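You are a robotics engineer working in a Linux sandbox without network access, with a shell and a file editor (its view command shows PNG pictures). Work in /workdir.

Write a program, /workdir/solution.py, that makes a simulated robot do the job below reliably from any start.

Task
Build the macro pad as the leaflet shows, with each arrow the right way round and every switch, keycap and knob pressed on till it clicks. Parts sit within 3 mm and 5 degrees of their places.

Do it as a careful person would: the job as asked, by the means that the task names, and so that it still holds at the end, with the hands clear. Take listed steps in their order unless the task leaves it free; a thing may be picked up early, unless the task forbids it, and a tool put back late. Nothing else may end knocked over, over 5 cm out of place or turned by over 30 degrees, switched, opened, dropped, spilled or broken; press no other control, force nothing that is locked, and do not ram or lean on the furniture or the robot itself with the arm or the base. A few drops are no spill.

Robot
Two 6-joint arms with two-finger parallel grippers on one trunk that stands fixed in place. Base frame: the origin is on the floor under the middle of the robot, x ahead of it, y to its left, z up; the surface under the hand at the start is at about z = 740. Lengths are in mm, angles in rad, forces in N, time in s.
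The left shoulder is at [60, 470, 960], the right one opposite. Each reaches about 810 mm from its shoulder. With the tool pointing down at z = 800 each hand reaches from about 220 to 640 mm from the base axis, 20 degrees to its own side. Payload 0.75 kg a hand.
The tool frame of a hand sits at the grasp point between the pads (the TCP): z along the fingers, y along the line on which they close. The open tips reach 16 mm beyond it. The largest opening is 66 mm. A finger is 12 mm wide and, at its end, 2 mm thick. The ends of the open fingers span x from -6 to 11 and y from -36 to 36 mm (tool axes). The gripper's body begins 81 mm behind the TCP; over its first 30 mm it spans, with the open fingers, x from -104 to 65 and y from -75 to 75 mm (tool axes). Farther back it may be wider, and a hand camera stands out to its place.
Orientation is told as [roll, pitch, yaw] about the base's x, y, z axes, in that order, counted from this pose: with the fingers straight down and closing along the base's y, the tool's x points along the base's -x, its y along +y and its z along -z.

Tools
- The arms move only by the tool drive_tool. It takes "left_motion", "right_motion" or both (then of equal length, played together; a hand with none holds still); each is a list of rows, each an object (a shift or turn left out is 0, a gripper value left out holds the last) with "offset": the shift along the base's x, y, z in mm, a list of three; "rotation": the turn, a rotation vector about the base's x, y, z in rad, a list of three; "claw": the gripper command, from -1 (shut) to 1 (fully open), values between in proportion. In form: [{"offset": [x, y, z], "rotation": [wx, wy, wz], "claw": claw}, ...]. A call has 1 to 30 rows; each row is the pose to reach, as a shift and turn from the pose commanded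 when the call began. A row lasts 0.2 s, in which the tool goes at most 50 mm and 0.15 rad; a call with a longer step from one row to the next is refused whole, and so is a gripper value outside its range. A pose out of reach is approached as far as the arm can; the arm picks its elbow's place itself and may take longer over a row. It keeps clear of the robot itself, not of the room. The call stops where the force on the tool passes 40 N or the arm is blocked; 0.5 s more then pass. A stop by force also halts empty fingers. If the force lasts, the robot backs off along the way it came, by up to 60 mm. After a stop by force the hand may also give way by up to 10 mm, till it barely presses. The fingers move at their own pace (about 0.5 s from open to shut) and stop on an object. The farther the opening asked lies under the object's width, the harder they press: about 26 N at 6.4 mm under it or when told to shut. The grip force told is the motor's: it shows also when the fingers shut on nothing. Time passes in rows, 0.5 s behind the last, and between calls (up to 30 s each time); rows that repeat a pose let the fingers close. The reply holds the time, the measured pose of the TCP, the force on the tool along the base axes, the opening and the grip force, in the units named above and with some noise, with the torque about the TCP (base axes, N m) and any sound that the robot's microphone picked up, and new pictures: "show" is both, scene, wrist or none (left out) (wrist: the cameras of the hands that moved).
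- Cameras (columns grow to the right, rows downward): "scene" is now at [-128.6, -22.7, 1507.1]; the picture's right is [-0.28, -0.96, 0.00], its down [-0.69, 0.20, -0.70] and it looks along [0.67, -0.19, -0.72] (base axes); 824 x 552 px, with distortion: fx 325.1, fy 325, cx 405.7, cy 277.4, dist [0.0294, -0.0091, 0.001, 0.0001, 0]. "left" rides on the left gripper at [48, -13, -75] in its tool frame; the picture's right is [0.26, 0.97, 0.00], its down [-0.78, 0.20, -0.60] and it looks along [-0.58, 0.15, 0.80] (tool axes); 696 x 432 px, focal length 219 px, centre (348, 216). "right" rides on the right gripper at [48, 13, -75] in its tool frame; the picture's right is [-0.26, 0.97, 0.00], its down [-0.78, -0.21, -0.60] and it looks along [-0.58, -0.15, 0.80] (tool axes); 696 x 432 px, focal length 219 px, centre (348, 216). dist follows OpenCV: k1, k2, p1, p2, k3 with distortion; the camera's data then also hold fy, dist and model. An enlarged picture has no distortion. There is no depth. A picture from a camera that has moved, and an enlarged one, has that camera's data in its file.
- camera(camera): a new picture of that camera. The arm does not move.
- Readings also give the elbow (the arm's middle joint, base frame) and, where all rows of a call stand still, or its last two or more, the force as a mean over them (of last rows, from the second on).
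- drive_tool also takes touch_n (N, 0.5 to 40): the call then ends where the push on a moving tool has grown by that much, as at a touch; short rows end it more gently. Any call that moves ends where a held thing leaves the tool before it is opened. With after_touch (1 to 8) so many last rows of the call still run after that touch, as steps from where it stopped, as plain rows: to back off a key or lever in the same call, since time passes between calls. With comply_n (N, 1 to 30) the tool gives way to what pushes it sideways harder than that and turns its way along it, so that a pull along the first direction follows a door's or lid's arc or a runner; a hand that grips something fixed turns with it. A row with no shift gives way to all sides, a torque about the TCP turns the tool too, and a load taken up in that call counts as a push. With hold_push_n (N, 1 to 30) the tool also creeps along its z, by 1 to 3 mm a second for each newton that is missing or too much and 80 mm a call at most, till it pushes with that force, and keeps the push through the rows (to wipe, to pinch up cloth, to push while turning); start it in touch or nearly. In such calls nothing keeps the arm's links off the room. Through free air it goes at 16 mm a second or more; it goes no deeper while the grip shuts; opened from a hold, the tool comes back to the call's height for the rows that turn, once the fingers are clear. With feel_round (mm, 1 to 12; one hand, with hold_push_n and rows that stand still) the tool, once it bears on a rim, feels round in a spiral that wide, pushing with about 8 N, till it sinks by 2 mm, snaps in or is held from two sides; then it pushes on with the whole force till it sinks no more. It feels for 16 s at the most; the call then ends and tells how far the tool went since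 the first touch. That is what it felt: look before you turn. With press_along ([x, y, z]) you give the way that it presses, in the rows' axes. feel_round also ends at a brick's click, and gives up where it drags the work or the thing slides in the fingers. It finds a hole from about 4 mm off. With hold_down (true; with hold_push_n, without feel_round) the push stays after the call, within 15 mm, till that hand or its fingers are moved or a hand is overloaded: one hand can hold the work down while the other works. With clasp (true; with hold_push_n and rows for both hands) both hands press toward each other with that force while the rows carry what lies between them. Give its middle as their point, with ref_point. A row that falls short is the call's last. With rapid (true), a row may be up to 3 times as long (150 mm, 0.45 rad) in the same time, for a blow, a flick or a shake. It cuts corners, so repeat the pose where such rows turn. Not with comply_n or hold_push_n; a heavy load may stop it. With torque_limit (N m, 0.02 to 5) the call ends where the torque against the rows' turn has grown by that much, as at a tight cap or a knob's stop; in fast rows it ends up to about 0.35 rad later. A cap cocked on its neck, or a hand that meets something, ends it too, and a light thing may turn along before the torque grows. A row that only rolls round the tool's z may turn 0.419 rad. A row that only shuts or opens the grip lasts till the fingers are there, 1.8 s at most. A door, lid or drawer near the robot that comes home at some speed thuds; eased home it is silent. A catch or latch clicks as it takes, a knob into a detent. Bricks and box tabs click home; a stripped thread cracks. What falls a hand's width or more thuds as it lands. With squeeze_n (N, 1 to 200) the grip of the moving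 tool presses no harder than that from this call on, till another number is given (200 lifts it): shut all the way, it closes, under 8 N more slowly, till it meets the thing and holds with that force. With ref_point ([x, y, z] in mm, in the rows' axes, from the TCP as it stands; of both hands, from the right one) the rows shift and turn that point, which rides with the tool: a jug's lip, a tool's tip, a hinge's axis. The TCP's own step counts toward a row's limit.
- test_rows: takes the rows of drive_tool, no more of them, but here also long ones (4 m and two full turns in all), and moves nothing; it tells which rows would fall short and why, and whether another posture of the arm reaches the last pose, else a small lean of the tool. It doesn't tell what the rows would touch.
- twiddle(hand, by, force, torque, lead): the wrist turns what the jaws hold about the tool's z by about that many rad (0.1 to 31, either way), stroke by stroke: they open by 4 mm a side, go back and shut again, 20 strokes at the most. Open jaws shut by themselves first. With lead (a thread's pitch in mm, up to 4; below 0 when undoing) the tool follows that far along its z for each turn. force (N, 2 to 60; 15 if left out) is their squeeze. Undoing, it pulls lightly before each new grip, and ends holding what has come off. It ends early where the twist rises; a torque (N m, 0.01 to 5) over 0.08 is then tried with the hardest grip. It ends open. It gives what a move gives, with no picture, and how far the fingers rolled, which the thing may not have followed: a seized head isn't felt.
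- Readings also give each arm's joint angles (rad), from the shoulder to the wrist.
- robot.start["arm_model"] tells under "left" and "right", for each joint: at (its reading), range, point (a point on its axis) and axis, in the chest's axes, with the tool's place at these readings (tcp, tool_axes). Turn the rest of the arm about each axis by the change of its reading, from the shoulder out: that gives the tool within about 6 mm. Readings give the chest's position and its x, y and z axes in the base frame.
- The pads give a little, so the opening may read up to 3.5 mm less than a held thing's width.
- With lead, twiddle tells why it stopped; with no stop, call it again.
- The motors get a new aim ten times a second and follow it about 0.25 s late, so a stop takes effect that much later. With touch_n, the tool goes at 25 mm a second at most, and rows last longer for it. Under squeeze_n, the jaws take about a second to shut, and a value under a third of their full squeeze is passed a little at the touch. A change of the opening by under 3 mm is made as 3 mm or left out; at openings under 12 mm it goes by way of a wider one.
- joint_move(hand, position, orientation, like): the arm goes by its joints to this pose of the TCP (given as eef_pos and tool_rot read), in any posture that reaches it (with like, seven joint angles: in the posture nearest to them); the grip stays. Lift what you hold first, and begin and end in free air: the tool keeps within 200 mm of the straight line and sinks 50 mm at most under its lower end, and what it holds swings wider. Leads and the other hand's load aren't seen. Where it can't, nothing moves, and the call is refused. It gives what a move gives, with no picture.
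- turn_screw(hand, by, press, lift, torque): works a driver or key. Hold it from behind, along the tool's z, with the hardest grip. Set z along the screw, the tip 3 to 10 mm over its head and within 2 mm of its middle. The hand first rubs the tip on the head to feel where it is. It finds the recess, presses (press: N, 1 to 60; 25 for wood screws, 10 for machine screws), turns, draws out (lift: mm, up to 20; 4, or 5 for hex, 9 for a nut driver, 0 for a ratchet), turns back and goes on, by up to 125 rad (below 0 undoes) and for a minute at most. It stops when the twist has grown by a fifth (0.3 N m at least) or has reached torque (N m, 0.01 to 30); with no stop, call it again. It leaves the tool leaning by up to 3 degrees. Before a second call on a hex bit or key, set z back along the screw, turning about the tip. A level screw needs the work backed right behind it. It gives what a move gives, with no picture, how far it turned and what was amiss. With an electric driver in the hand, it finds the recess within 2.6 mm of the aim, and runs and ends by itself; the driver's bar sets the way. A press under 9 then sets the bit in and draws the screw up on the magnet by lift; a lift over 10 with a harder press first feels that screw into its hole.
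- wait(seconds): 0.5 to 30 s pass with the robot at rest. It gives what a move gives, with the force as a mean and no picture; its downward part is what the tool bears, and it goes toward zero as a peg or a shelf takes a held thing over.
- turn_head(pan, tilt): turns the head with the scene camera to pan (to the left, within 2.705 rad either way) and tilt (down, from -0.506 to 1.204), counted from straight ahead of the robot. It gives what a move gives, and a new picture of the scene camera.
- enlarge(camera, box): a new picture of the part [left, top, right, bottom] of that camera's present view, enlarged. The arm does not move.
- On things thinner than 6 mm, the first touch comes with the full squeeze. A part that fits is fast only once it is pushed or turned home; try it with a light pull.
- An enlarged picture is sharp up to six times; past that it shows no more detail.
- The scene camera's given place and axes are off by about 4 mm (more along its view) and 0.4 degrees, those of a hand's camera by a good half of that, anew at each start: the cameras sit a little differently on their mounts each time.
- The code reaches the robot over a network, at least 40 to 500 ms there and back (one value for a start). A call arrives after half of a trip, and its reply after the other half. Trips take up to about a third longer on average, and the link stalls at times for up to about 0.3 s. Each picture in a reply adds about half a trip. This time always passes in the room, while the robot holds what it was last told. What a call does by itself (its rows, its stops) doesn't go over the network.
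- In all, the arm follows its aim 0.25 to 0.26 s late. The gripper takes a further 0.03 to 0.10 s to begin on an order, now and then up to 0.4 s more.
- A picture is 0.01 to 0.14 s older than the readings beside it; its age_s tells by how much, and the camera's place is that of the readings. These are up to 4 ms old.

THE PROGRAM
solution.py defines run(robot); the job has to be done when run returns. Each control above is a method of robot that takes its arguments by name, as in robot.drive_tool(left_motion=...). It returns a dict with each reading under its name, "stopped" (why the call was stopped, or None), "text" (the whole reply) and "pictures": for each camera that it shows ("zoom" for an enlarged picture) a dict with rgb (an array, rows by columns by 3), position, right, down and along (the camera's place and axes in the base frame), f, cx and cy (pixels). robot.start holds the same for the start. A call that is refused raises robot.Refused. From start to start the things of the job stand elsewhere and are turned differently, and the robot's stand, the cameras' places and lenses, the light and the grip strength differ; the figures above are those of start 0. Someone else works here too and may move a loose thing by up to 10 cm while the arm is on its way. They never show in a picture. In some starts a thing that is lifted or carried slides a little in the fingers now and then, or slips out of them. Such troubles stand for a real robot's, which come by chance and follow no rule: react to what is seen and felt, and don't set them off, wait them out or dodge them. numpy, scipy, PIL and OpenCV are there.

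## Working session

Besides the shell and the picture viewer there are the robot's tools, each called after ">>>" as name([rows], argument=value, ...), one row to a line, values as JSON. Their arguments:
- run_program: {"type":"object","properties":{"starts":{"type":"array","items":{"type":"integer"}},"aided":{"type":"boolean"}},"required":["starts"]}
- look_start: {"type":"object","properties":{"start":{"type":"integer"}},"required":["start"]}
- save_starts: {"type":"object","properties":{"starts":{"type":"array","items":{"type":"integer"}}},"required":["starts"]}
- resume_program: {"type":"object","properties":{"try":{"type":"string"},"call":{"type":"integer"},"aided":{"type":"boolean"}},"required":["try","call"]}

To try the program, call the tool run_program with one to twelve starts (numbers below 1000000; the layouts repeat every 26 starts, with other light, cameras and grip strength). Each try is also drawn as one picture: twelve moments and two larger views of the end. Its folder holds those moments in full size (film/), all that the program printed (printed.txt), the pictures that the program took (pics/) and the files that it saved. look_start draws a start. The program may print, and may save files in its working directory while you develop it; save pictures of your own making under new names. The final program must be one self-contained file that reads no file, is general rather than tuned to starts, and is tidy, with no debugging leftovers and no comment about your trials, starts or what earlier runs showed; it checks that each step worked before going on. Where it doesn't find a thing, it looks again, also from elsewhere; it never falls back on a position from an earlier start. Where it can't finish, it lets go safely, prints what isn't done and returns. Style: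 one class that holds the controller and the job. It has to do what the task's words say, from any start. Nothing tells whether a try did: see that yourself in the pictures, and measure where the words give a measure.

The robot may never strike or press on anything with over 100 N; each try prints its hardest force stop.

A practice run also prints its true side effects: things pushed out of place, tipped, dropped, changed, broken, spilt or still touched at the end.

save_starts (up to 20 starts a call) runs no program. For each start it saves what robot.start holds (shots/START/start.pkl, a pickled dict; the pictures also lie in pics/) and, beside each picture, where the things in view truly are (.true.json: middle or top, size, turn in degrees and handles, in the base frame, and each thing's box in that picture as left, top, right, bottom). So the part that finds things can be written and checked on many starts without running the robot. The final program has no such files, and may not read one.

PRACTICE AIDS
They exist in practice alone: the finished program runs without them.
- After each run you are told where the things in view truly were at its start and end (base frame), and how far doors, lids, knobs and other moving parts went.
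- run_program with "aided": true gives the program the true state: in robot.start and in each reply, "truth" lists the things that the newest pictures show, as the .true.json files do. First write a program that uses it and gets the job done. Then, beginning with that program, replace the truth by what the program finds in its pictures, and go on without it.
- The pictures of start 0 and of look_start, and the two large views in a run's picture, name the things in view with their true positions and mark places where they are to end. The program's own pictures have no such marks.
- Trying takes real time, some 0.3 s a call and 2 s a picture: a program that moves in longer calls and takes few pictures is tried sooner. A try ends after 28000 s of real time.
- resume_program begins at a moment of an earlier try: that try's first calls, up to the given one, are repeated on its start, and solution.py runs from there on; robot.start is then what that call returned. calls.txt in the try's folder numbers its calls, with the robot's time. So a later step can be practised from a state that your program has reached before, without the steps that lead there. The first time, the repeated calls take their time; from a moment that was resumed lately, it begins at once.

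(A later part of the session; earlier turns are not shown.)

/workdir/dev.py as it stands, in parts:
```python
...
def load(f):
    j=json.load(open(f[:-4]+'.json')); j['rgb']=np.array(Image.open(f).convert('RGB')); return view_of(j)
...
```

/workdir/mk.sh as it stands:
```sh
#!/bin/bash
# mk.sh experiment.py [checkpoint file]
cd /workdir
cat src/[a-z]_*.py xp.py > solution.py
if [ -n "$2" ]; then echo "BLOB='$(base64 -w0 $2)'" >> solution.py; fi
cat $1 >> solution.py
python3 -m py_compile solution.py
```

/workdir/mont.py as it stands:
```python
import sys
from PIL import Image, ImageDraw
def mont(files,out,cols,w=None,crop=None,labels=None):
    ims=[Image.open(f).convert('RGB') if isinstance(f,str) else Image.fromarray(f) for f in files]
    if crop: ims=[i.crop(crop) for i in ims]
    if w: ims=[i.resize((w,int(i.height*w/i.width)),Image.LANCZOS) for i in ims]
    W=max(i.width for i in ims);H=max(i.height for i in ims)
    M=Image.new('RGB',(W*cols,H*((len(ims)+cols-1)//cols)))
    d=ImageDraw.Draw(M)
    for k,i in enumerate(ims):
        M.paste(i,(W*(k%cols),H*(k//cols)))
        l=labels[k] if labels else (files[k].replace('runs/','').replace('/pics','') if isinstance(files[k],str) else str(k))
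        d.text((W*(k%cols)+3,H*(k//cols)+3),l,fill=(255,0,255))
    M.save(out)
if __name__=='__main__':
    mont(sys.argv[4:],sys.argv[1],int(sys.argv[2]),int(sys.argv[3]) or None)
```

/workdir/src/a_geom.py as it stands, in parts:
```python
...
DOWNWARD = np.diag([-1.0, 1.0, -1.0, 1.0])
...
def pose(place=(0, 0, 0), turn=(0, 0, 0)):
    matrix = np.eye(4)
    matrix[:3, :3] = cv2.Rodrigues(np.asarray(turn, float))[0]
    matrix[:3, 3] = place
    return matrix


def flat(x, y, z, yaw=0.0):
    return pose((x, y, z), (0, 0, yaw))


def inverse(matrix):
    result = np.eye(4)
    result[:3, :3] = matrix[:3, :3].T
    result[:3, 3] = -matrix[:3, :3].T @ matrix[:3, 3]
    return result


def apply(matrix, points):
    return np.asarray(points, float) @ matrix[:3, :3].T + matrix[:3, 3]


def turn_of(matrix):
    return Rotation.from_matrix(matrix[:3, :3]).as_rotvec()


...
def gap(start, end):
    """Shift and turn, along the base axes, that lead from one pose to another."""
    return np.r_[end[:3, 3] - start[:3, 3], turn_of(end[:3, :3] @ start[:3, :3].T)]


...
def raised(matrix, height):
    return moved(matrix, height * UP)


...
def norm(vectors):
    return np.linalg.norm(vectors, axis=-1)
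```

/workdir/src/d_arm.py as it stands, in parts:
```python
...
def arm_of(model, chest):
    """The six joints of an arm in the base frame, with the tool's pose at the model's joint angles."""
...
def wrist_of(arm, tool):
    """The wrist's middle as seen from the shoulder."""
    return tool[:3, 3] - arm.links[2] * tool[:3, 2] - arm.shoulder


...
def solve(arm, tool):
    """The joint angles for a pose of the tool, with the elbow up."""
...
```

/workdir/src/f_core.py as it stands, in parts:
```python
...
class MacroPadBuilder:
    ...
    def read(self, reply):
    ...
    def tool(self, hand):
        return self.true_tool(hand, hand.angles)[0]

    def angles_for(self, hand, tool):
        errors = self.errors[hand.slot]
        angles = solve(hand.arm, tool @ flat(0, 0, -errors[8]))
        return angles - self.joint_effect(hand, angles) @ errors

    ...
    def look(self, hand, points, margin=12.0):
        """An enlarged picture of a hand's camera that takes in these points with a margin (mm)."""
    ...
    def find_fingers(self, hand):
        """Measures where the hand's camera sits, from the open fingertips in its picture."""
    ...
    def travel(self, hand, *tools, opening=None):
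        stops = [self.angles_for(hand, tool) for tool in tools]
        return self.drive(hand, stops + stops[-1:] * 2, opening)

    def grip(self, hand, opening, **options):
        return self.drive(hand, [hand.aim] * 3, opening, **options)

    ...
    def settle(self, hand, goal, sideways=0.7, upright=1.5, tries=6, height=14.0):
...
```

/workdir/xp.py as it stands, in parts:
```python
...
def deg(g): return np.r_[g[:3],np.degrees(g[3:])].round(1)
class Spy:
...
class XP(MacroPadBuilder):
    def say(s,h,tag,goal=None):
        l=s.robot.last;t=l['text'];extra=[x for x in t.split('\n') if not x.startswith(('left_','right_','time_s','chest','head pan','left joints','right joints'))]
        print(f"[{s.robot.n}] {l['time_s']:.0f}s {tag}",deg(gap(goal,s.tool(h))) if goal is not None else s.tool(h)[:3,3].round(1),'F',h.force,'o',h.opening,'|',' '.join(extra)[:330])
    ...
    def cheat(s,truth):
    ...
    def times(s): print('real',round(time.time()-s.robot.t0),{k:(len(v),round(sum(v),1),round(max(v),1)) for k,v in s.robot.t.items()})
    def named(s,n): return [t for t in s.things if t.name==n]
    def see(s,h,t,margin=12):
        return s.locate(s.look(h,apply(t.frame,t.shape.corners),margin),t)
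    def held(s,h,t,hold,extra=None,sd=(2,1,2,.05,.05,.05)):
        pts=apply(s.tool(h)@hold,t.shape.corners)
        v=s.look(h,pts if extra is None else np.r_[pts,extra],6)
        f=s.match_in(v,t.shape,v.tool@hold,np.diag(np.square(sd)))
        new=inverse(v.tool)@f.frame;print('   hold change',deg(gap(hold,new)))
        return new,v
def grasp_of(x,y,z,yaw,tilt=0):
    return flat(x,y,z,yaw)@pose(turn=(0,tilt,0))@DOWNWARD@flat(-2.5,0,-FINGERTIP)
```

```bash
cd /workdir && cat src/f_core.py xp.py e8.py
```

```text
# ---------------------------------------------------------------- the controller and the job

FRICTION = np.array([0.003, 0.015, 0.011, 0.008, 0.008, 0.007])
ARM_DOUBT = np.array([0.012, 0.02, 0.02, 0.04, 0.04, 0.07, 0.01, 0.01, 1.2])
HEAD_DOUBT = np.array([4, 4, 4, 0.007, 0.007, 0.007])
SIGHT_DOUBT = np.diag(np.array([0.35, 0.35, 0.35, 0.004, 0.004, 0.002]) ** 2)


class MacroPadBuilder:
    def __init__(self, robot):
        self.robot = robot
        self.errors, self.doubt, self.things = np.zeros(0), np.zeros((0, 0)), []
        start = robot.start
        chest = pose(start["chest position"], turn_of(np.array(start["chest axes"]).T))
        self.head = Record(name="scene", slot=self.new_slot(HEAD_DOUBT))
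        self.hands = [Record(name=name, arm=arm_of(start["arm_model"][name], chest), slot=self.new_slot(ARM_DOUBT),
                             lag=np.zeros(6), load=None) for name in ("left", "right")]
        self.read(start)
        for hand in self.hands:
            hand.aim = hand.angles
            hand.told_mount = hand.mount = inverse(hand.reading) @ view_of(start["pictures"][hand.name]).frame

    # ------------------------------------------------------------ what the robot believes

    def new_slot(self, deviations):
        slot = slice(len(self.errors), len(self.errors) + len(deviations))
        self.errors, self.doubt = np.pad(self.errors, (0, len(deviations))), np.pad(self.doubt, (0, len(deviations)))
        self.doubt[slot, slot] = np.diag(np.square(deviations))
        return slot

    def new_thing(self, name, kind, shape):
        thing = Record(name=name, kind=kind, shape=shape, frame=None, slot=self.new_slot(np.ones(6)))
        self.things.append(thing)
        return thing

    def believe(self, thing, frame, deviations):
        thing.frame = frame
        self.doubt[thing.slot, :] = self.doubt[:, thing.slot] = 0
        self.loosen(thing, deviations)

    def loosen(self, thing, deviations):
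        self.doubt[thing.slot, thing.slot] += np.diag(np.square(deviations))

    def read(self, reply):
        for hand in self.hands:
            turn = Rotation.from_euler("xyz", reply[hand.name + "_tool_rot"]).as_rotvec()
            hand.reading = pose(reply[hand.name + "_eef_pos"], turn) @ DOWNWARD
            hand.angles = solve(hand.arm, hand.reading)
            hand.opening = reply[hand.name + "_opening"]
            hand.force = np.array(reply[hand.name + "_contact_force"])
        return reply

    def joint_effect(self, hand, angles):
        """How the arm's errors (six offsets, two sags under its weight, the hand's length) bend its joints."""
        effect = np.eye(6, 9)
        effect[[1, 2], [6, 7]] = chain(hand.arm, angles)[1][2, 1:3] / 500
        return effect

    def true_tool(self, hand, angles):
        """Where the tool truly is at these joint readings, and how that depends on the arm's errors."""
        effect, errors = self.joint_effect(hand, angles), self.errors[hand.slot]
        tool, slopes = chain(hand.arm, angles + effect @ errors)
        slopes = slopes @ effect
        slopes[:3, 8] = tool[:3, 2]
        return tool @ flat(0, 0, errors[8]), slopes

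    def tool(self, hand):
        return self.true_tool(hand, hand.angles)[0]

    def angles_for(self, hand, tool):
        errors = self.errors[hand.slot]
        angles = solve(hand.arm, tool @ flat(0, 0, -errors[8]))
        return angles - self.joint_effect(hand, angles) @ errors

    def place_view(self, view):
        """Gives a view its camera's true pose and that pose's dependence on the errors."""
        if view.eye is self.head:
            view.frame, view.slopes = moved(view.told, self.errors[self.head.slot]), np.eye(6)
        else:
            view.tool, slopes = self.true_tool(view.eye, solve(view.eye.arm, view.told @ inverse(view.eye.told_mount)))
            view.frame = view.tool @ view.eye.mount
            view.slopes = lever(view.frame[:3, 3] - view.tool[:3, 3]) @ slopes

    def sight_slopes(self, view, thing):
        slopes = np.zeros((6, len(self.errors)))
        slopes[:, thing.slot] = np.eye(6)
        slopes[:, view.eye.slot] = -lever(thing.frame[:3, 3] - view.frame[:3, 3]) @ view.slopes
        return slopes

    def sight_doubt(self, view, thing):
        slopes = self.sight_slopes(view, thing)
        return slopes @ self.doubt @ slopes.T + SIGHT_DOUBT

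    def learn(self, view, thing, found):
        """Iterated Kalman update of the cameras' errors and of all poses with one sighting."""
        seen, total = inverse(view.frame) @ found.frame, np.zeros(len(self.errors))
        for _ in range(3):
            slopes = self.sight_slopes(view, thing)
            mix = np.eye(6) + found.firmness @ self.sight_doubt(view, thing)
            gain = self.doubt @ slopes.T @ np.linalg.inv(mix)
            step = gain @ (found.firmness @ (gap(thing.frame, view.frame @ seen) + slopes @ total) + found.pull) - total
            total += step
            self.errors += step
            for other in self.things:
                if other.frame is not None:
                    other.frame = moved(other.frame, step[other.slot])
            self.place_view(view)
        self.doubt -= gain @ found.firmness @ slopes @ self.doubt
        self.doubt = (self.doubt + self.doubt.T) / 2
        thing.frame = view.frame @ seen

    # ------------------------------------------------------------ looking

    def look(self, hand, points, margin=12.0):
        """An enlarged picture of a hand's camera that takes in these points with a margin (mm)."""
        camera = Record(frame=self.tool(hand) @ hand.mount, f=219.0, middle=np.array([348.0, 216.0]))
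        size = 2 * camera.middle
        pixels = np.clip(project(camera, points), 0, size)
        border = margin * camera.f / norm(np.mean(points, 0) - camera.frame[:3, 3])
        half = size / 2 * np.clip(np.max((np.ptp(pixels, axis=0) + 2 * border) / size), 1 / 6, 0.99)
        middle = np.clip((pixels.min(0) + pixels.max(0)) / 2, half, size - half)
        box = np.rint(np.r_[middle - half, middle + half]).astype(int).tolist()
        view = view_of(self.robot.enlarge(camera=hand.name, box=box)["pictures"]["zoom"])
        view.eye, view.told = hand, view.frame
        self.place_view(view)
        view.screens = placed(finger_solids(hand.opening, 0.8), view.tool)
        return view

    def find_fingers(self, hand):
        """Measures where the hand's camera sits, from the open fingertips in its picture."""
        shape = fingertips_shape(hand.opening)
        view = self.look(hand, apply(self.tool(hand), shape.corners), 5)
        view.frame, view.screens = hand.mount, []
        starts = search(view, shape, [flat(0, 0, z) for z in (-4, 0, 4)], 45, coarse=2)
        found = max((fit([view], shape, start, [4, 4, 4, 0.005, 0.005, 0.005]) for start in starts),
                    key=lambda result: result.score)
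        if found.score > 0.55:
            hand.mount = inverse(found.frame) @ hand.mount
        return found.score > 0.55

    def match_in(self, view, shape, frame, doubt):
        """The best fit of a shape near a pose that is known within a covariance."""
        deviations = np.sqrt(np.diag(doubt))
        scale = view.f / norm(frame[:3, 3] - view.frame[:3, 3])
        reach = min(3 * norm(deviations[:3]) * scale, 240)
        radius = norm(shape.corners).max()
        step = max(7 / (radius * scale), 0.04)
        turns = step * np.arange(-int(min(2.5 * deviations[5], 0.8) / step), int(min(2.5 * deviations[5], 0.8) / step) + 1)
        starts = [frame]
        if reach > 12 or len(turns) > 1:
            starts += search(view, shape, [moved(frame, np.r_[0, 0, 0, 0, 0, turn]) for turn in turns], reach,
                             coarse=3 if scale * radius > 45 else 2)
        results = [fit([view], shape, start, 2 * doubt, (18, 9, 5, 3), frame) for start in starts]
        return max(results, key=lambda result: result.score)

    def locate(self, view, thing, least=0.42):
        found = self.match_in(view, thing.shape, thing.frame, self.sight_doubt(view, thing))
        if found.score >= least:
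            self.learn(view, thing, found)
        return found.score >= least

    # ------------------------------------------------------------ moving

    def drive(self, hand, stops, opening=None, pace=40.0, **options):
        """Leads a hand through postures (joint angles), in rows of at most `pace` mm; gives the last reply."""
        postures, last = [], hand.aim
        for stop in stops:
            speeds = np.array([chain(hand.arm, last + share * (stop - last))[1] @ (stop - last) for share in (0, 0.5, 1)])
            count = int(max(norm(speeds[:, :3]).max() / pace, norm(speeds[:, 3:]).max() / 0.12)) + 1
            postures.extend(np.linspace(last, stop, count + 1)[1:])
            last = stop
        while postures:
            origin, rows = chain(hand.arm, hand.aim)[0], []
            while postures and len(rows) < 30 and (not rows or norm(rows[-1]["rotation"]) < 1.6):
                hand.aim = postures.pop(0)
                step = gap(origin, chain(hand.arm, hand.aim)[0])
                rows.append({"offset": step[:3].tolist(), "rotation": step[3:].tolist()})
            if opening is not None:
                rows[0]["claw"] = opening / 33 - 1
            reply = self.read(self.robot.drive_tool(**{hand.name + "_motion": rows}, **options))
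            if reply["stopped"]:
                hand.aim = hand.angles
                break
        return reply

    def travel(self, hand, *tools, opening=None):
        stops = [self.angles_for(hand, tool) for tool in tools]
        return self.drive(hand, stops + stops[-1:] * 2, opening)

    def grip(self, hand, opening, **options):
        return self.drive(hand, [hand.aim] * 3, opening, **options)

    def descend(self, hand, goal, height=14.0, **options):
        """Comes down on a pose so that every joint slides the same way each time and the lag can be learnt."""
        target = self.angles_for(hand, goal)
        above = self.angles_for(hand, raised(goal, height)) - target
        side = np.where(np.abs(above) > 0.004, np.sign(above), 1.0)
        slack = side * np.maximum(2.2 * FRICTION - np.abs(above), 0)
        aim = target + hand.lag
        stops = [aim + share * (above + slack) + bend * side * FRICTION
                 for share, bend in ((1, 1), (1, 1), (0.6, 0.3), (0.3, -0.3), (0.1, -0.8), (0, -1), (0, -1), (0, -1))]
        reply = self.drive(hand, stops, **options)
        return reply, target - hand.angles

    def settle(self, hand, goal, sideways=0.7, upright=1.5, tries=6, height=14.0):
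        for attempt in range(tries):
            _, miss = self.descend(hand, goal, height)
            error = gap(goal, self.tool(hand))
            done = norm(error[:2]) < sideways and abs(error[2]) < upright and norm(error[3:]) < 0.015
            hand.lag = hand.lag + miss * (0.85 if attempt == 0 else 0.55)
            if done:
                return True
        return False


import pickle, base64, time
np.set_printoptions(precision=2,suppress=True,linewidth=170)
def deg(g): return np.r_[g[:3],np.degrees(g[3:])].round(1)
class Spy:
    def __init__(s,robot,n=0): s.r=robot;s.start=robot.start;s.Refused=robot.Refused;s.n=n;s.last=robot.start;s.log=[];s.t={};s.t0=time.time()
    def __getattr__(s,name):
        def f(**kw):
            t=time.time();r=getattr(s.r,name)(**kw);s.n+=1;s.t.setdefault(name,[]).append(time.time()-t)
            if 'time_s' in r: s.last=r
            if r.get('stopped') and 'limit' in str(r['stopped']) or 'blocked' in str(r.get('stopped')): print('!!STOP',s.n,r['stopped'][:110])
            s.log.append((name,kw,{k:v for k,v in r.items() if k!='pictures'}))
            return r
        return f
class XP(MacroPadBuilder):
    def say(s,h,tag,goal=None):
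        l=s.robot.last;t=l['text'];extra=[x for x in t.split('\n') if not x.startswith(('left_','right_','time_s','chest','head pan','left joints','right joints'))]
        print(f"[{s.robot.n}] {l['time_s']:.0f}s {tag}",deg(gap(goal,s.tool(h))) if goal is not None else s.tool(h)[:3,3].round(1),'F',h.force,'o',h.opening,'|',' '.join(extra)[:330])
    def checkpoint(s,name):
        r=s.robot;s.robot=None;s.calls=r.n;pickle.dump(s.__dict__,open(name+'.ck','wb'));s.robot=r;print('checkpoint',name,'call',r.n)
    @classmethod
    def resume(c,robot,blob):
        s=c.__new__(c);s.__dict__=pickle.loads(base64.b64decode(blob));s.robot=Spy(robot,s.calls);return s
    def match_in(s,view,shape,frame,doubt):
        f=super().match_in(view,shape,frame,doubt)
        print('   fit',s.robot.n,round(f.score,2),f.count,deg(gap(frame,f.frame)),'sd',deg(np.sqrt(np.diag(doubt))))
        img=np.ascontiguousarray(view.rgb).copy();p=edge_points(view,shape,f.frame,6)
        for u in project(view,apply(f.frame,p.local)): cv2.circle(img,(int(u[0]*16),int(u[1]*16)),14,(0,255,255),-1,cv2.LINE_AA,4)
        s.k=getattr(s,'k',0)+1;cv2.imwrite(f'fit_{s.robot.n:04d}_{s.k%10}.jpg',img[...,::-1])
        return f
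    def cheat(s,truth):
        shapes={'macro pad case':('case',case_shape()),'keypad circuit board':('board',board_shape()),'switch plate':('plate',plate_shape()),'key switch':('switch',switch_shape())}
        for t in truth:
            n=t['name'];c=n.split()[0]
            if n in shapes: kind,sh=shapes[n]
            elif 'keycap' in n: kind,sh='cap',cap_shape(c)
            elif 'knob' in n: kind,sh='knob',knob_shape()
            else: continue
            th=s.new_thing(c if kind in('cap','knob') else kind,kind,sh)
            F=flat(*t['centre'][:2],t['foot_top_z'][0],np.radians(t['yaw']))
            if kind=='case': F=F@flat(0,2.25,0)
            s.believe(th,F,[2,2,.3,.003,.003,.02])
    def times(s): print('real',round(time.time()-s.robot.t0),{k:(len(v),round(sum(v),1),round(max(v),1)) for k,v in s.robot.t.items()})
    def named(s,n): return [t for t in s.things if t.name==n]
    def see(s,h,t,margin=12):
        return s.locate(s.look(h,apply(t.frame,t.shape.corners),margin),t)
    def held(s,h,t,hold,extra=None,sd=(2,1,2,.05,.05,.05)):
        pts=apply(s.tool(h)@hold,t.shape.corners)
        v=s.look(h,pts if extra is None else np.r_[pts,extra],6)
        f=s.match_in(v,t.shape,v.tool@hold,np.diag(np.square(sd)))
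        new=inverse(v.tool)@f.frame;print('   hold change',deg(gap(hold,new)))
        return new,v
def grasp_of(x,y,z,yaw,tilt=0):
    return flat(x,y,z,yaw)@pose(turn=(0,tilt,0))@DOWNWARD@flat(-2.5,0,-FINGERTIP)
def pick(s,h,t,G,opening):
    s.travel(h,raised(s.tool(h),30),raised(t.frame@G,70),raised(t.frame@G,25),opening=opening)
    s.see(h,t)
    ok=s.settle(h,t.frame@G,1.5,1.5,tries=3);s.say(h,f'at {ok}',t.frame@G)
    s.grip(h,0)
    hold=inverse(s.tool(h))@t.frame
    s.travel(h,raised(s.tool(h),50))
    hold,_=s.held(h,t,hold,sd=(2,2,.3,.03,.03,.03));print('hold vs plan',deg(gap(inverse(G),hold)))
    return hold
def cost(s,h,T):
    q=s.angles_for(h,T);return max(norm(wrist_of(h.arm,T))-540,0)+40*abs(q[3])+100*max(abs(q[5])-2.7,0)+100*max(.5-q[4],0)+2*max(T[0,3]-560,0)
def run(robot):
    s=XP(Spy(robot));L,R=s.hands
    s.cheat(robot.start['truth']);mode=int(abs(robot.start['left_eef_pos'][0])*10)%2
    board=s.named('board')[0]
    free=lambda t:norm(t.frame[:2,3]-board.frame[:2,3])>80
    opts=[]
    for h in s.hands:
      for c in [t for t in s.things if t.kind=='cap' and free(t)]:
        for w in filter(free,s.named('switch')):
          for tilt in(0,-.15,-.3):
            G=min((grasp_of(0,0,3,k*np.pi/2,tilt) for k in range(4)),key=lambda G:cost(s,h,c.frame@G))
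            S=min((flat(0,0,11.5,k*np.pi/2) for k in range(4)),key=lambda S:cost(s,h,w.frame@S@G))
            opts.append((cost(s,h,c.frame@G)+cost(s,h,w.frame@S@G)+150*abs(tilt),h,c,w,G,S,tilt))
    k,h,c,w,G,S,tilt=min(opts,key=lambda o:o[0]);print('cost',k,h.name,c.name,tilt,'mode',mode)
    o=R if h is L else L;sg=1 if h is L else -1
    s.travel(o,flat(270,-430*sg,1000)@DOWNWARD)
    s.travel(h,flat(380,150*sg,900,-.7*sg)@DOWNWARD);s.find_fingers(h)
    s.see(h,s.named('plate')[0],25)
    hold=pick(s,h,c,G,32)
    goal=lambda:w.frame@S@inverse(hold)
    s.travel(h,raised(goal(),70),goal()@flat(-22,0,-28));s.see(h,w)
    for attempt in range(3):
        ok=s.settle(h,raised(goal(),7),.5,2,height=10,tries=4);s.say(h,f'over {ok}',goal())
        if (mode+attempt)%2==0:
            for f in(4,10,20):
                s.drive(h,[h.aim]*5,hold_push_n=f,press_along=[0,0,-1]);s.say(h,f'push{f}',goal())
                if 'heard' in s.robot.last['text']:break
        else:
            s.drive(h,[h.aim]*3,hold_push_n=18,feel_round=2,press_along=[0,0,-1]);s.say(h,'feel',goal())
        heard='heard' in s.robot.last['text']
        s.look(h,apply(w.frame,w.shape.corners),12)
        if heard: break
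        s.travel(h,goal()@flat(0,0,-15),goal()@flat(-22,0,-28));s.loosen(w,[2,2,0,0,0,.05]);s.see(h,w)
    s.grip(h,26);s.travel(h,raised(s.tool(h),25));s.look(h,apply(w.frame,w.shape.corners),15)
    s.times()
```

```bash
cd /workdir
python3 - <<'EOF'
import json
for n in (7,0):
    import glob
    f=glob.glob(f'shots/{n}/pics/*scene*.true.json')[0]
    t=json.load(open(f))
    t=t if isinstance(t,list) else t.get('things',t)
    for x in t: print(n,x['name'],x.get('centre'),x.get('yaw'),x.get('size'),{k:v for k,v in x.items() if k not in('name','centre','yaw','size','box')} if n==7 else '')
EOF
cat e7.py
```

```text
7 macro pad case [470.0, 109.0, 750.0] 170.0 [139.0, 76.0, 21.0] {'tilt': 0, 'foot_top_z': [740.0, 761.0]}
7 keypad circuit board [338.0, 306.0, 749.0] 147.0 [124.0, 56.0, 19.0] {'tilt': 0, 'foot_top_z': [740.0, 759.0]}
7 switch plate [328.0, 60.0, 756.0] -87.0 [124.0, 56.0, 5.0] {'tilt': 0, 'foot_top_z': [754.0, 759.0]}
7 key switch [462.0, 190.0, 748.0] -84.0 [16.0, 16.0, 16.0] {'tilt': 0, 'foot_top_z': [740.0, 755.0]}
7 red keycap [521.0, -12.0, 746.0] -81.0 [18.0, 18.0, 11.0] {'tilt': 0, 'foot_top_z': [740.0, 751.0]}
7 key switch [382.0, 211.0, 748.0] -127.0 [16.0, 16.0, 16.0] {'tilt': 0, 'foot_top_z': [740.0, 755.0]}
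7 orange keycap [471.0, -13.0, 746.0] -30.0 [18.0, 18.0, 11.0] {'tilt': 0, 'foot_top_z': [740.0, 751.0]}
7 key switch [438.0, 283.0, 748.0] -110.0 [16.0, 16.0, 16.0] {'tilt': 0, 'foot_top_z': [740.0, 755.0]}
7 yellow keycap [415.0, -25.0, 746.0] -67.0 [18.0, 18.0, 11.0] {'tilt': 0, 'foot_top_z': [740.0, 751.0]}
7 key switch [579.0, 239.0, 748.0] -78.0 [16.0, 16.0, 16.0] {'tilt': 0, 'foot_top_z': [740.0, 755.0]}
7 green keycap [459.0, 29.0, 746.0] 129.0 [18.0, 18.0, 11.0] {'tilt': 0, 'foot_top_z': [740.0, 751.0]}
7 key switch [488.0, 275.0, 748.0] -121.0 [16.0, 16.0, 16.0] {'tilt': 0, 'foot_top_z': [740.0, 755.0]}
7 blue keycap [512.0, -97.0, 746.0] -91.0 [18.0, 18.0, 11.0] {'tilt': 0, 'foot_top_z': [740.0, 751.0]}
7 key switch [478.0, 237.0, 748.0] -80.0 [16.0, 16.0, 16.0] {'tilt': 0, 'foot_top_z': [740.0, 755.0]}
7 purple keycap [366.0, -108.0, 746.0] 160.0 [18.0, 18.0, 11.0] {'tilt': 0, 'foot_top_z': [740.0, 751.0]}
7 gold knob [567.0, 296.0, 748.0] -112.0 [19.0, 19.0, 16.0] {'tilt': 0, 'foot_top_z': [740.0, 756.0]}
0 macro pad case [520.0, -60.0, 750.0] -145.0 [139.0, 76.0, 21.0] 
0 keypad circuit board [389.0, -315.0, 749.0] 157.0 [124.0, 56.0, 19.0] 
0 switch plate [338.0, -146.0, 756.0] -78.0 [124.0, 56.0, 5.0] 
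0 key switch [338.0, 86.0, 748.0] -123.0 [16.0, 16.0, 16.0] 
0 red keycap [602.0, -211.0, 746.0] -87.0 [18.0, 18.0, 11.0] 
0 key switch [377.0, 59.0, 748.0] -100.0 [16.0, 16.0, 16.0] 
0 orange keycap [559.0, -158.0, 746.0] 74.0 [18.0, 18.0, 11.0] 
0 key switch [462.0, 75.0, 748.0] -88.0 [16.0, 16.0, 16.0] 
0 yellow keycap [500.0, -217.0, 746.0] 22.0 [18.0, 18.0, 11.0] 
0 key switch [405.0, -47.0, 748.0] -119.0 [16.0, 16.0, 16.0] 
0 green keycap [425.0, -188.0, 746.0] -156.0 [18.0, 18.0, 11.0] 
0 key switch [509.0, 85.0, 748.0] -72.0 [16.0, 16.0, 16.0] 
0 blue keycap [451.0, -297.0, 746.0] 90.0 [18.0, 18.0, 11.0] 
0 key switch [424.0, 68.0, 748.0] -70.0 [16.0, 16.0, 16.0] 
0 purple keycap [382.0, -262.0, 746.0] 100.0 [18.0, 18.0, 11.0] 
0 gold knob [563.0, 117.0, 748.0] 20.0 [19.0, 19.0, 16.0] 
def pick(s,h,t,G,opening):
    s.travel(h,raised(s.tool(h),20),raised(t.frame@G,60),raised(t.frame@G,25),opening=opening)
    s.see(h,t)
    ok=s.settle(h,t.frame@G,1.2,1.2);s.say(h,f'at {ok}',t.frame@G)
    s.grip(h,0);s.say(h,'gripped',t.frame@G)
    hold=inverse(s.tool(h))@t.frame
    s.travel(h,raised(s.tool(h),50))
    hold,_=s.held(h,t,hold,sd=(2,1,.4,.05,.05,.05));print('hold vs plan',deg(gap(inverse(G),hold)))
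    return hold
def best(s,h,frames):
    return min(frames,key=lambda T:abs(s.angles_for(h,T)[5])+3*abs(s.angles_for(h,T)[3]))
def put(s,L,t,hold,plate,spot,over,off,opening):
    goal=lambda:plate.frame@spot@inverse(hold)
    s.travel(L,raised(goal(),50),raised(goal(),over+8))
    v=s.look(L,apply(plate.frame,rectangle(124,56,5)),3);v.screens+=placed(t.shape.solids,v.tool@hold)
    s.locate(v,plate,.3)
    ok=s.settle(L,moved(goal(),[*off,over]),.7,1.5,height=10);s.say(L,f'over {ok}',goal())
    s.drive(L,[L.aim]*3,hold_push_n=15,feel_round=3,press_along=[0,0,-1]);s.say(L,'feel',goal())
    s.held(L,t,hold)
    if 'heard' not in s.robot.last['text']:
        s.drive(L,[L.aim]*6,hold_push_n=22,press_along=[0,0,-1]);s.say(L,'push',goal())
    s.grip(L,opening);s.say(L,'open',goal())
    s.travel(L,raised(s.tool(L),25))
    s.believe(t,plate.frame@spot,[1,1,3,.03,.03,.02]);s.loosen(plate,[2,2,0,0,0,.02])
    s.see(L,plate,3);s.see(L,t);print('in plate',deg(gap(spot,inverse(plate.frame)@t.frame)))
def run(robot):
    s=XP.resume(robot,BLOB);L,R=s.hands
    case,board,plate=[s.named(n)[0] for n in('case','board','plate')]
    for t,k,off in((s.named('switch')[0],4,(1.5,1.5)),(s.named('switch')[5],3,(-1,0))):
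        hold=pick(s,L,t,grasp_of(0,0,7.,np.pi/2),32)
        put(s,L,t,hold,plate,flat(*KEY_SPOTS[k],0,np.pi/2),8,off,22)
    t=s.named('green')[0]
    G=min((grasp_of(0,0,3,k*np.pi/2,-.25) for k in range(4)),key=lambda G:norm(wrist_of(L.arm,t.frame@G)))
    hold=pick(s,L,t,G,32)
    spot=min((flat(*KEY_SPOTS[4],11.5,k*np.pi/2) for k in range(4)),key=lambda S:norm(wrist_of(L.arm,plate.frame@S@G)))
    put(s,L,t,hold,plate,spot,8,(0,0),25)
    t=s.named('gold')[0];t.frame=flat(*t.frame[:3,3],0)
    hold=pick(s,L,t,grasp_of(0,0,5,0),36)
    put(s,L,t,hold,plate,flat(*KNOB_SPOTS['gold'],6,np.pi),15,(0,0),26)
    s.checkpoint('done_knob')
    G=grasp_of(0,0,1.,np.pi)
    s.travel(L,raised(plate.frame@G,40),opening=66)
    s.settle(L,plate.frame@G,1.2,1.2,height=10);s.grip(L,0);s.say(L,'plate held')
    T=s.tool(L);s.travel(L,moved(T,[-45,0,0,0,0,0]),moved(T,[-60,0,0,0,0,.6]));s.say(L,'dragged')
    s.grip(L,64);s.travel(L,raised(s.tool(L),60))
    s.times()
```

```bash
cd /workdir && cat dev.py && python3 - <<'EOF'
import json,glob,numpy as np
for n in range(26):
    fs=glob.glob(f'runs/00[4567]_start{n}/truth.json')
    if not fs: continue
    t=json.load(open(fs[0]))
    t=t if isinstance(t,list) else t.get('things',t)
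    out=[]
    for x in t:
        if 'knob' in x['name']:
            c=np.array(x['centre'][:2]);d=[np.hypot(*(c-[60,s*470])) for s in(1,-1)]
            out.append(f"{x['name'][:4]} {c} {min(d):.0f}")
        if 'case' in x['name']: out.append(f"case {x['centre'][:2]} {x['yaw']}")
    print(n,out)
print([x['name'] for x in t])
EOF
```

```text
import json,glob,pickle,os,sys,numpy as np,cv2
from PIL import Image
from mont import mont
np.set_printoptions(precision=3,suppress=True,linewidth=170)
for _f in sorted(glob.glob('/workdir/src/[a-e]_*.py')): exec(compile(open(_f).read(),_f,'exec'))
def load(f):
    j=json.load(open(f[:-4]+'.json')); j['rgb']=np.array(Image.open(f).convert('RGB')); return view_of(j)
def draw(view,shape,frame,img=None,col=(0,255,255),sp=5):
    img=view.rgb.copy() if img is None else img
    p=edge_points(view,shape,frame,sp)
    for u in project(view,apply(frame,p.local)): cv2.circle(img,(int(u[0]*16),int(u[1]*16)),12,col,-1,cv2.LINE_AA,4)
    return img
2 ['case [535.0, 80.0] -145.0', 'gold [586. 200.] 591']
3 ['case [451.0, -55.0] 2.0', 'gold [558. 107.] 616', 'silv [ 474. -191.] 499']
4 ['case [519.0, 32.0] -119.0', 'gold [562. 152.] 594']
5 ['case [550.0, 64.0] -84.0', 'gold [590. 212.] 589']
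6 ['case [474.0, 110.0] 139.0', 'gold [474. 306.] 445', 'silv [ 655. -104.] 699']
7 ['case [470.0, 109.0] 170.0', 'gold [567. 296.] 536']
8 ['case [509.0, 13.0] -56.0', 'gold [600. 147.] 629']
9 ['case [521.0, -11.0] 76.0', 'gold [586. 107.] 639', 'silv [ 626. -147.] 652']
10 ['case [460.0, 56.0] -85.0', 'gold [593. 190.] 602']
11 ['case [507.0, 66.0] 62.0', 'gold [625. 136.] 656', 'silv [ 569. -120.] 618']
12 ['case [535.0, 1.0] -170.0', 'gold [624. 241.] 609']
13 ['case [551.0, -79.0] 107.0', 'gold [602. 100.] 656', 'silv [ 604. -263.] 582']
14 ['case [461.0, -18.0] -84.0', 'gold [589. 126.] 631']
15 ['case [443.0, 32.0] 89.0', 'gold [586. 198.] 592']
16 ['case [528.0, -6.0] 4.0', 'gold [611. 125.] 650']
18 ['case [536.0, 97.0] 12.0', 'gold [592. 197.] 598']
19 ['case [479.0, -26.0] 166.0', 'gold [571. 148.] 604', 'silv [ 537. -190.] 553']
20 ['case [460.0, 88.0] -21.0', 'gold [563. 200.] 571', 'silv [587. -88.] 651']
21 ['case [525.0, -119.0] -147.0', 'gold [603. 169.] 621', 'silv [ 587. -304.] 553']
22 ['case [549.0, 18.0] 84.0', 'gold [626. 209.] 623']
23 ['case [491.0, 7.0] 156.0', 'gold [635. 110.] 678']
24 ['case [528.0, 72.0] -121.0', 'gold [648. 271.] 621']
25 ['case [460.0, 67.0] -80.0', 'gold [639. 197.] 640', 'silv [592.  62.] 670']
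['macro pad case', 'keypad circuit board', 'switch plate', 'key switch', 'red keycap', 'orange keycap', 'key switch', 'yellow keycap', 'key switch', 'green keycap', 'key switch', 'blue keycap', 'key switch', 'purple keycap', 'gold knob', 'silver knob']
```

```bash
cd /workdir && cat > e9.py <<'EOF'
def pick(s,h,t,G,opening):
    s.travel(h,raised(s.tool(h),30),raised(t.frame@G,70),raised(t.frame@G,25),opening=opening)
    s.see(h,t)
    ok=s.settle(h,t.frame@G,1.5,1.5,tries=3);s.say(h,f'at {ok}',t.frame@G)
    s.grip(h,0)
    hold=inverse(s.tool(h))@t.frame
    s.travel(h,raised(s.tool(h),80))
    hold,_=s.held(h,t,hold,sd=(2,2,.3,.03,.03,.03));print('hold vs plan',deg(gap(inverse(G),hold)))
    return hold
def cost(s,h,T):
    q=s.angles_for(h,T);return max(norm(wrist_of(h.arm,T))-540,0)+40*abs(q[3])+100*max(abs(q[5])-2.7,0)+100*max(.5-q[4],0)+2*max(T[0,3]-560,0)+10*abs(q[5])
def run(robot):
    s=XP(Spy(robot));L,R=s.hands
    s.cheat(robot.start['truth'])
    s.travel(R,flat(380,-200,920,.7)@DOWNWARD);s.find_fingers(R)
    s.travel(L,flat(380,200,920,-.7)@DOWNWARD);s.find_fingers(L)
    k=s.named('gold')[0];k.frame=flat(*k.frame[:3,3],-.4)
    hk=pick(s,L,k,grasp_of(0,0,5,0),40)
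    s.travel(L,flat(380,260,950,-.7)@DOWNWARD)
    c,G=min(((c,grasp_of(0,0,3,j*np.pi/2)) for c in s.things if c.kind=='cap' for j in range(4)),key=lambda o:cost(s,R,o[0].frame@o[1]))
    hc=pick(s,R,c,G,36)
    s.travel(R,flat(380,-260,950,.7)@DOWNWARD)
    for dz,dy,yaw in((20,45,1.57),(-20,45,1.57),(0,35,1.3)):
        TL=flat(380,dy,900+dz,-yaw)@pose(turn=(0,-1.4,0))@DOWNWARD
        TR=flat(380,-dy,900-dz,yaw)@pose(turn=(0,-1.4,0))@DOWNWARD
        print(s.angles_for(L,TL),s.angles_for(R,TR))
        s.travel(L,TL);s.travel(R,TR);s.say(L,'L',TL);s.say(R,'R',TR)
        s.look(L,apply(s.tool(R)@hc,c.shape.corners),12)
        s.look(R,apply(s.tool(L)@hk,k.shape.corners),12)
    s.times()
EOF
./mk.sh e9.py && python3 - <<'EOF'
exec(open('/workdir/dev.py').read())
st=pickle.load(open('shots/6/start.pkl','rb'))
chest=pose(st["chest position"],turn_of(np.array(st["chest axes"]).T))
for n,sg in(('left',1),('right',-1)):
    arm=arm_of(st['arm_model'][n],chest)
    for dz,dy,yaw in((20,45,1.57),(-20,45,1.57),(0,35,1.3)):
        T=flat(380,sg*dy,900+dz,-sg*yaw)@pose(turn=(0,-1.4,0))@DOWNWARD
        print(n,solve(arm,T),T[:3,2],T[:3,0])
    print(arm.limits)
EOF
```

```text
left [ 0.62   0.536  1.927  1.97   1.056 -2.515] [ 0.001 -0.985 -0.17 ] [-0.     0.17  -0.985]
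left [ 0.62   0.643  1.915  2.018  1.095 -2.614] [ 0.001 -0.985 -0.17 ] [-0.     0.17  -0.985]
left [ 0.743  0.532  2.05   2.441  0.942 -2.788] [ 0.264 -0.95  -0.17 ] [-0.045  0.164 -0.985]
[[-3.054  3.054]
 [-1.815  1.222]
 [ 0.035  3.107]
 [-3.054  3.054]
 [-1.833  2.199]
 [-3.054  3.054]]
right [ 0.62   0.536  1.926  1.971  1.056 -2.515] [ 0.001  0.985 -0.17 ] [-0.    -0.17  -0.985]
right [ 0.62   0.643  1.915  2.018  1.095 -2.614] [ 0.001  0.985 -0.17 ] [-0.    -0.17  -0.985]
right [ 0.743  0.532  2.05   2.441  0.941 -2.788] [ 0.264  0.95  -0.17 ] [-0.045 -0.164 -0.985]
[[-3.054  3.054]
 [-1.815  1.222]
 [ 0.035  3.107]
 [-3.054  3.054]
 [-1.833  2.199]
 [-3.054  3.054]]
```

>>> run_program(starts=[6], aided=true)

```text
start 6: the program ran to its end; ended at 54 s after 34 calls; force stops 0; side effects: pad key5 is still touched; pad knob0 is still touched; picture: runs/018_start6/film.png
truly, at the start (base frame, mm): macro pad case middle [474.0, 110.0, 750.0], turned 139.0 degrees; keypad circuit board middle [333.0, 302.0, 761.0], turned -162.0 degrees; switch plate middle [337.0, -58.0, 756.0], turned -90.0 degrees; red keycap middle [528.0, -36.0, 746.0], turned 158.0 degrees; key switch middle [392.0, 219.0, 748.0], turned -61.0 degrees; orange keycap middle [472.0, -25.0, 746.0], turned -103.0 degrees; key switch middle [401.0, 329.0, 748.0], turned -61.0 degrees; yellow keycap middle [586.0, -42.0, 746.0], turned -135.0 degrees; key switch middle [467.0, 213.0, 748.0], turned -108.0 degrees; green keycap middle [342.0, 34.0, 746.0], turned -69.0 degrees; key switch middle [585.0, 195.0, 748.0], turned -109.0 degrees; blue keycap middle [472.0, -64.0, 746.0], turned 86.0 degrees; key switch middle [584.0, 156.0, 748.0], turned -82.0 degrees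; purple keycap middle [419.0, -103.0, 746.0], turned -77.0 degrees; gold knob middle [474.0, 306.0, 748.0], turned 146.0 degrees; silver knob middle [655.0, -104.0, 748.0], turned -54.0 degrees
truly, at the end (base frame, mm): macro pad case middle [474.0, 110.0, 750.0], turned 139.0 degrees; keypad circuit board middle [333.0, 302.0, 761.0], turned -162.0 degrees; switch plate middle [337.0, -58.0, 756.0], turned -90.0 degrees; red keycap middle [528.0, -36.0, 746.0], turned 158.0 degrees; key switch middle [392.0, 219.0, 748.0], turned -61.0 degrees; orange keycap middle [472.0, -25.0, 746.0], turned -103.0 degrees; key switch middle [401.0, 329.0, 748.0], turned -61.0 degrees; yellow keycap middle [586.0, -42.0, 746.0], turned -135.0 degrees; key switch middle [467.0, 213.0, 748.0], turned -108.0 degrees; green keycap middle [342.0, 34.0, 746.0], turned -69.0 degrees; key switch middle [585.0, 195.0, 748.0], turned -109.0 degrees; blue keycap middle [472.0, -64.0, 746.0], turned 86.0 degrees; key switch middle [584.0, 156.0, 748.0], turned -82.0 degrees; purple keycap middle [381.0, -23.0, 890.0], turned -14.0 degrees; gold knob middle [390.0, 31.0, 885.0], turned 60.0 degrees; silver knob middle [655.0, -104.0, 748.0], turned -54.0 degrees
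   fit 6 0.5 283 [-0.3  0.3 -0.8  1.4  0.1 -1.9] sd [13.9 10.4 10.9  2.   2.8  4.5]
[8] 13s at True [-1.   0.2 -1.  -0.   0.   0.3] F [-3.   0.6  0.9] o 40.0 | 
   fit 11 0.49 310 [0.7 0.2 0.1 1.2 0.5 0.3] sd [2.  2.  0.3 1.7 1.7 1.7]
   hold change [-0.6  0.5 -0.2 -0.9  0.9 -0.3]
hold vs plan [ 0.4  0.2 -1.4 -0.9  1.3 -0.6]
   fit 14 0.56 233 [-1.  -1.5  2.2  0.2  0.9 -2.1] sd [12.5 12.5 12.8  2.5  2.5  4.4]
[16] 27s at True [-0.1 -0.4 -0.1  0.2 -0.   0.1] F [-1.9 -2.5  1.2] o 36.0 | 
   fit 19 0.59 251 [ 0.3  0.8 -0.2  1.5  0.6  0.4] sd [2.  2.  0.3 1.7 1.7 1.7]
   hold change [-0.5  0.7  0.2 -1.6  0.3 -0.4]
hold vs plan [ 0.3  0.2  0.  -1.2  0.6 -0.4]
[ 0.63  0.54  1.92  1.94  1.07 -2.52] [ 0.61  0.64  1.91  2.03  1.11 -2.59]
[24] 46s L [ 0.4  0.9  1.2 -0.4  0.5 -0.4] F [-0.3  0.   0.5] o 17.9 | 
[24] 46s R [-0.8 -1.2  5.4  0.3  0.6  1.2] F [-0.2  0.9  0.9] o 17.2 | 
[ 0.63  0.65  1.91  1.99  1.11 -2.62] [ 0.61  0.53  1.93  1.98  1.07 -2.49]
[28] 49s L [-1.4  2.4 -1.2  0.2  0.7  0. ] F [-0.7  0.6  1.2] o 17.9 | 
[28] 49s R [-0.1 -1.7 -6.2 -0.4  1.6  1. ] F [ 2.5  0.6 -2.2] o 17.2 | 
[ 0.75  0.54  2.04  2.41  0.95 -2.79] [ 0.74  0.53  2.05  2.45  0.95 -2.76]
[32] 54s L [ -0.5   1.1 -10.9   0.4   1.   -0.4] F [ 2.4 -1.4 -3.6] o 17.9 | 
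[32] 54s R [-1.5 -1.4 -7.  -0.5  1.3  1.1] F [ 2.   1.9 -2.6] o 17.2 | 
real 125 {'drive_tool': (22, 102.2, 13.6), 'enlarge': (12, 22.0, 3.0)}
```

```bash
cd /workdir && ls runs/018_start6/pics/*zoom.png && python3 mont.py tmp/m.png 2 696 $(ls runs/018_start6/pics/*zoom.png | tail -6)
```

```text
runs/018_start6/pics/002_zoom.png
runs/018_start6/pics/004_zoom.png
runs/018_start6/pics/007_zoom.png
runs/018_start6/pics/014_zoom.png
runs/018_start6/pics/018_zoom.png
runs/018_start6/pics/024_zoom.png
runs/018_start6/pics/033_zoom.png
runs/018_start6/pics/034_zoom.png
runs/018_start6/pics/037_zoom.png
runs/018_start6/pics/039_zoom.png
runs/018_start6/pics/042_zoom.png
runs/018_start6/pics/043_zoom.png
```

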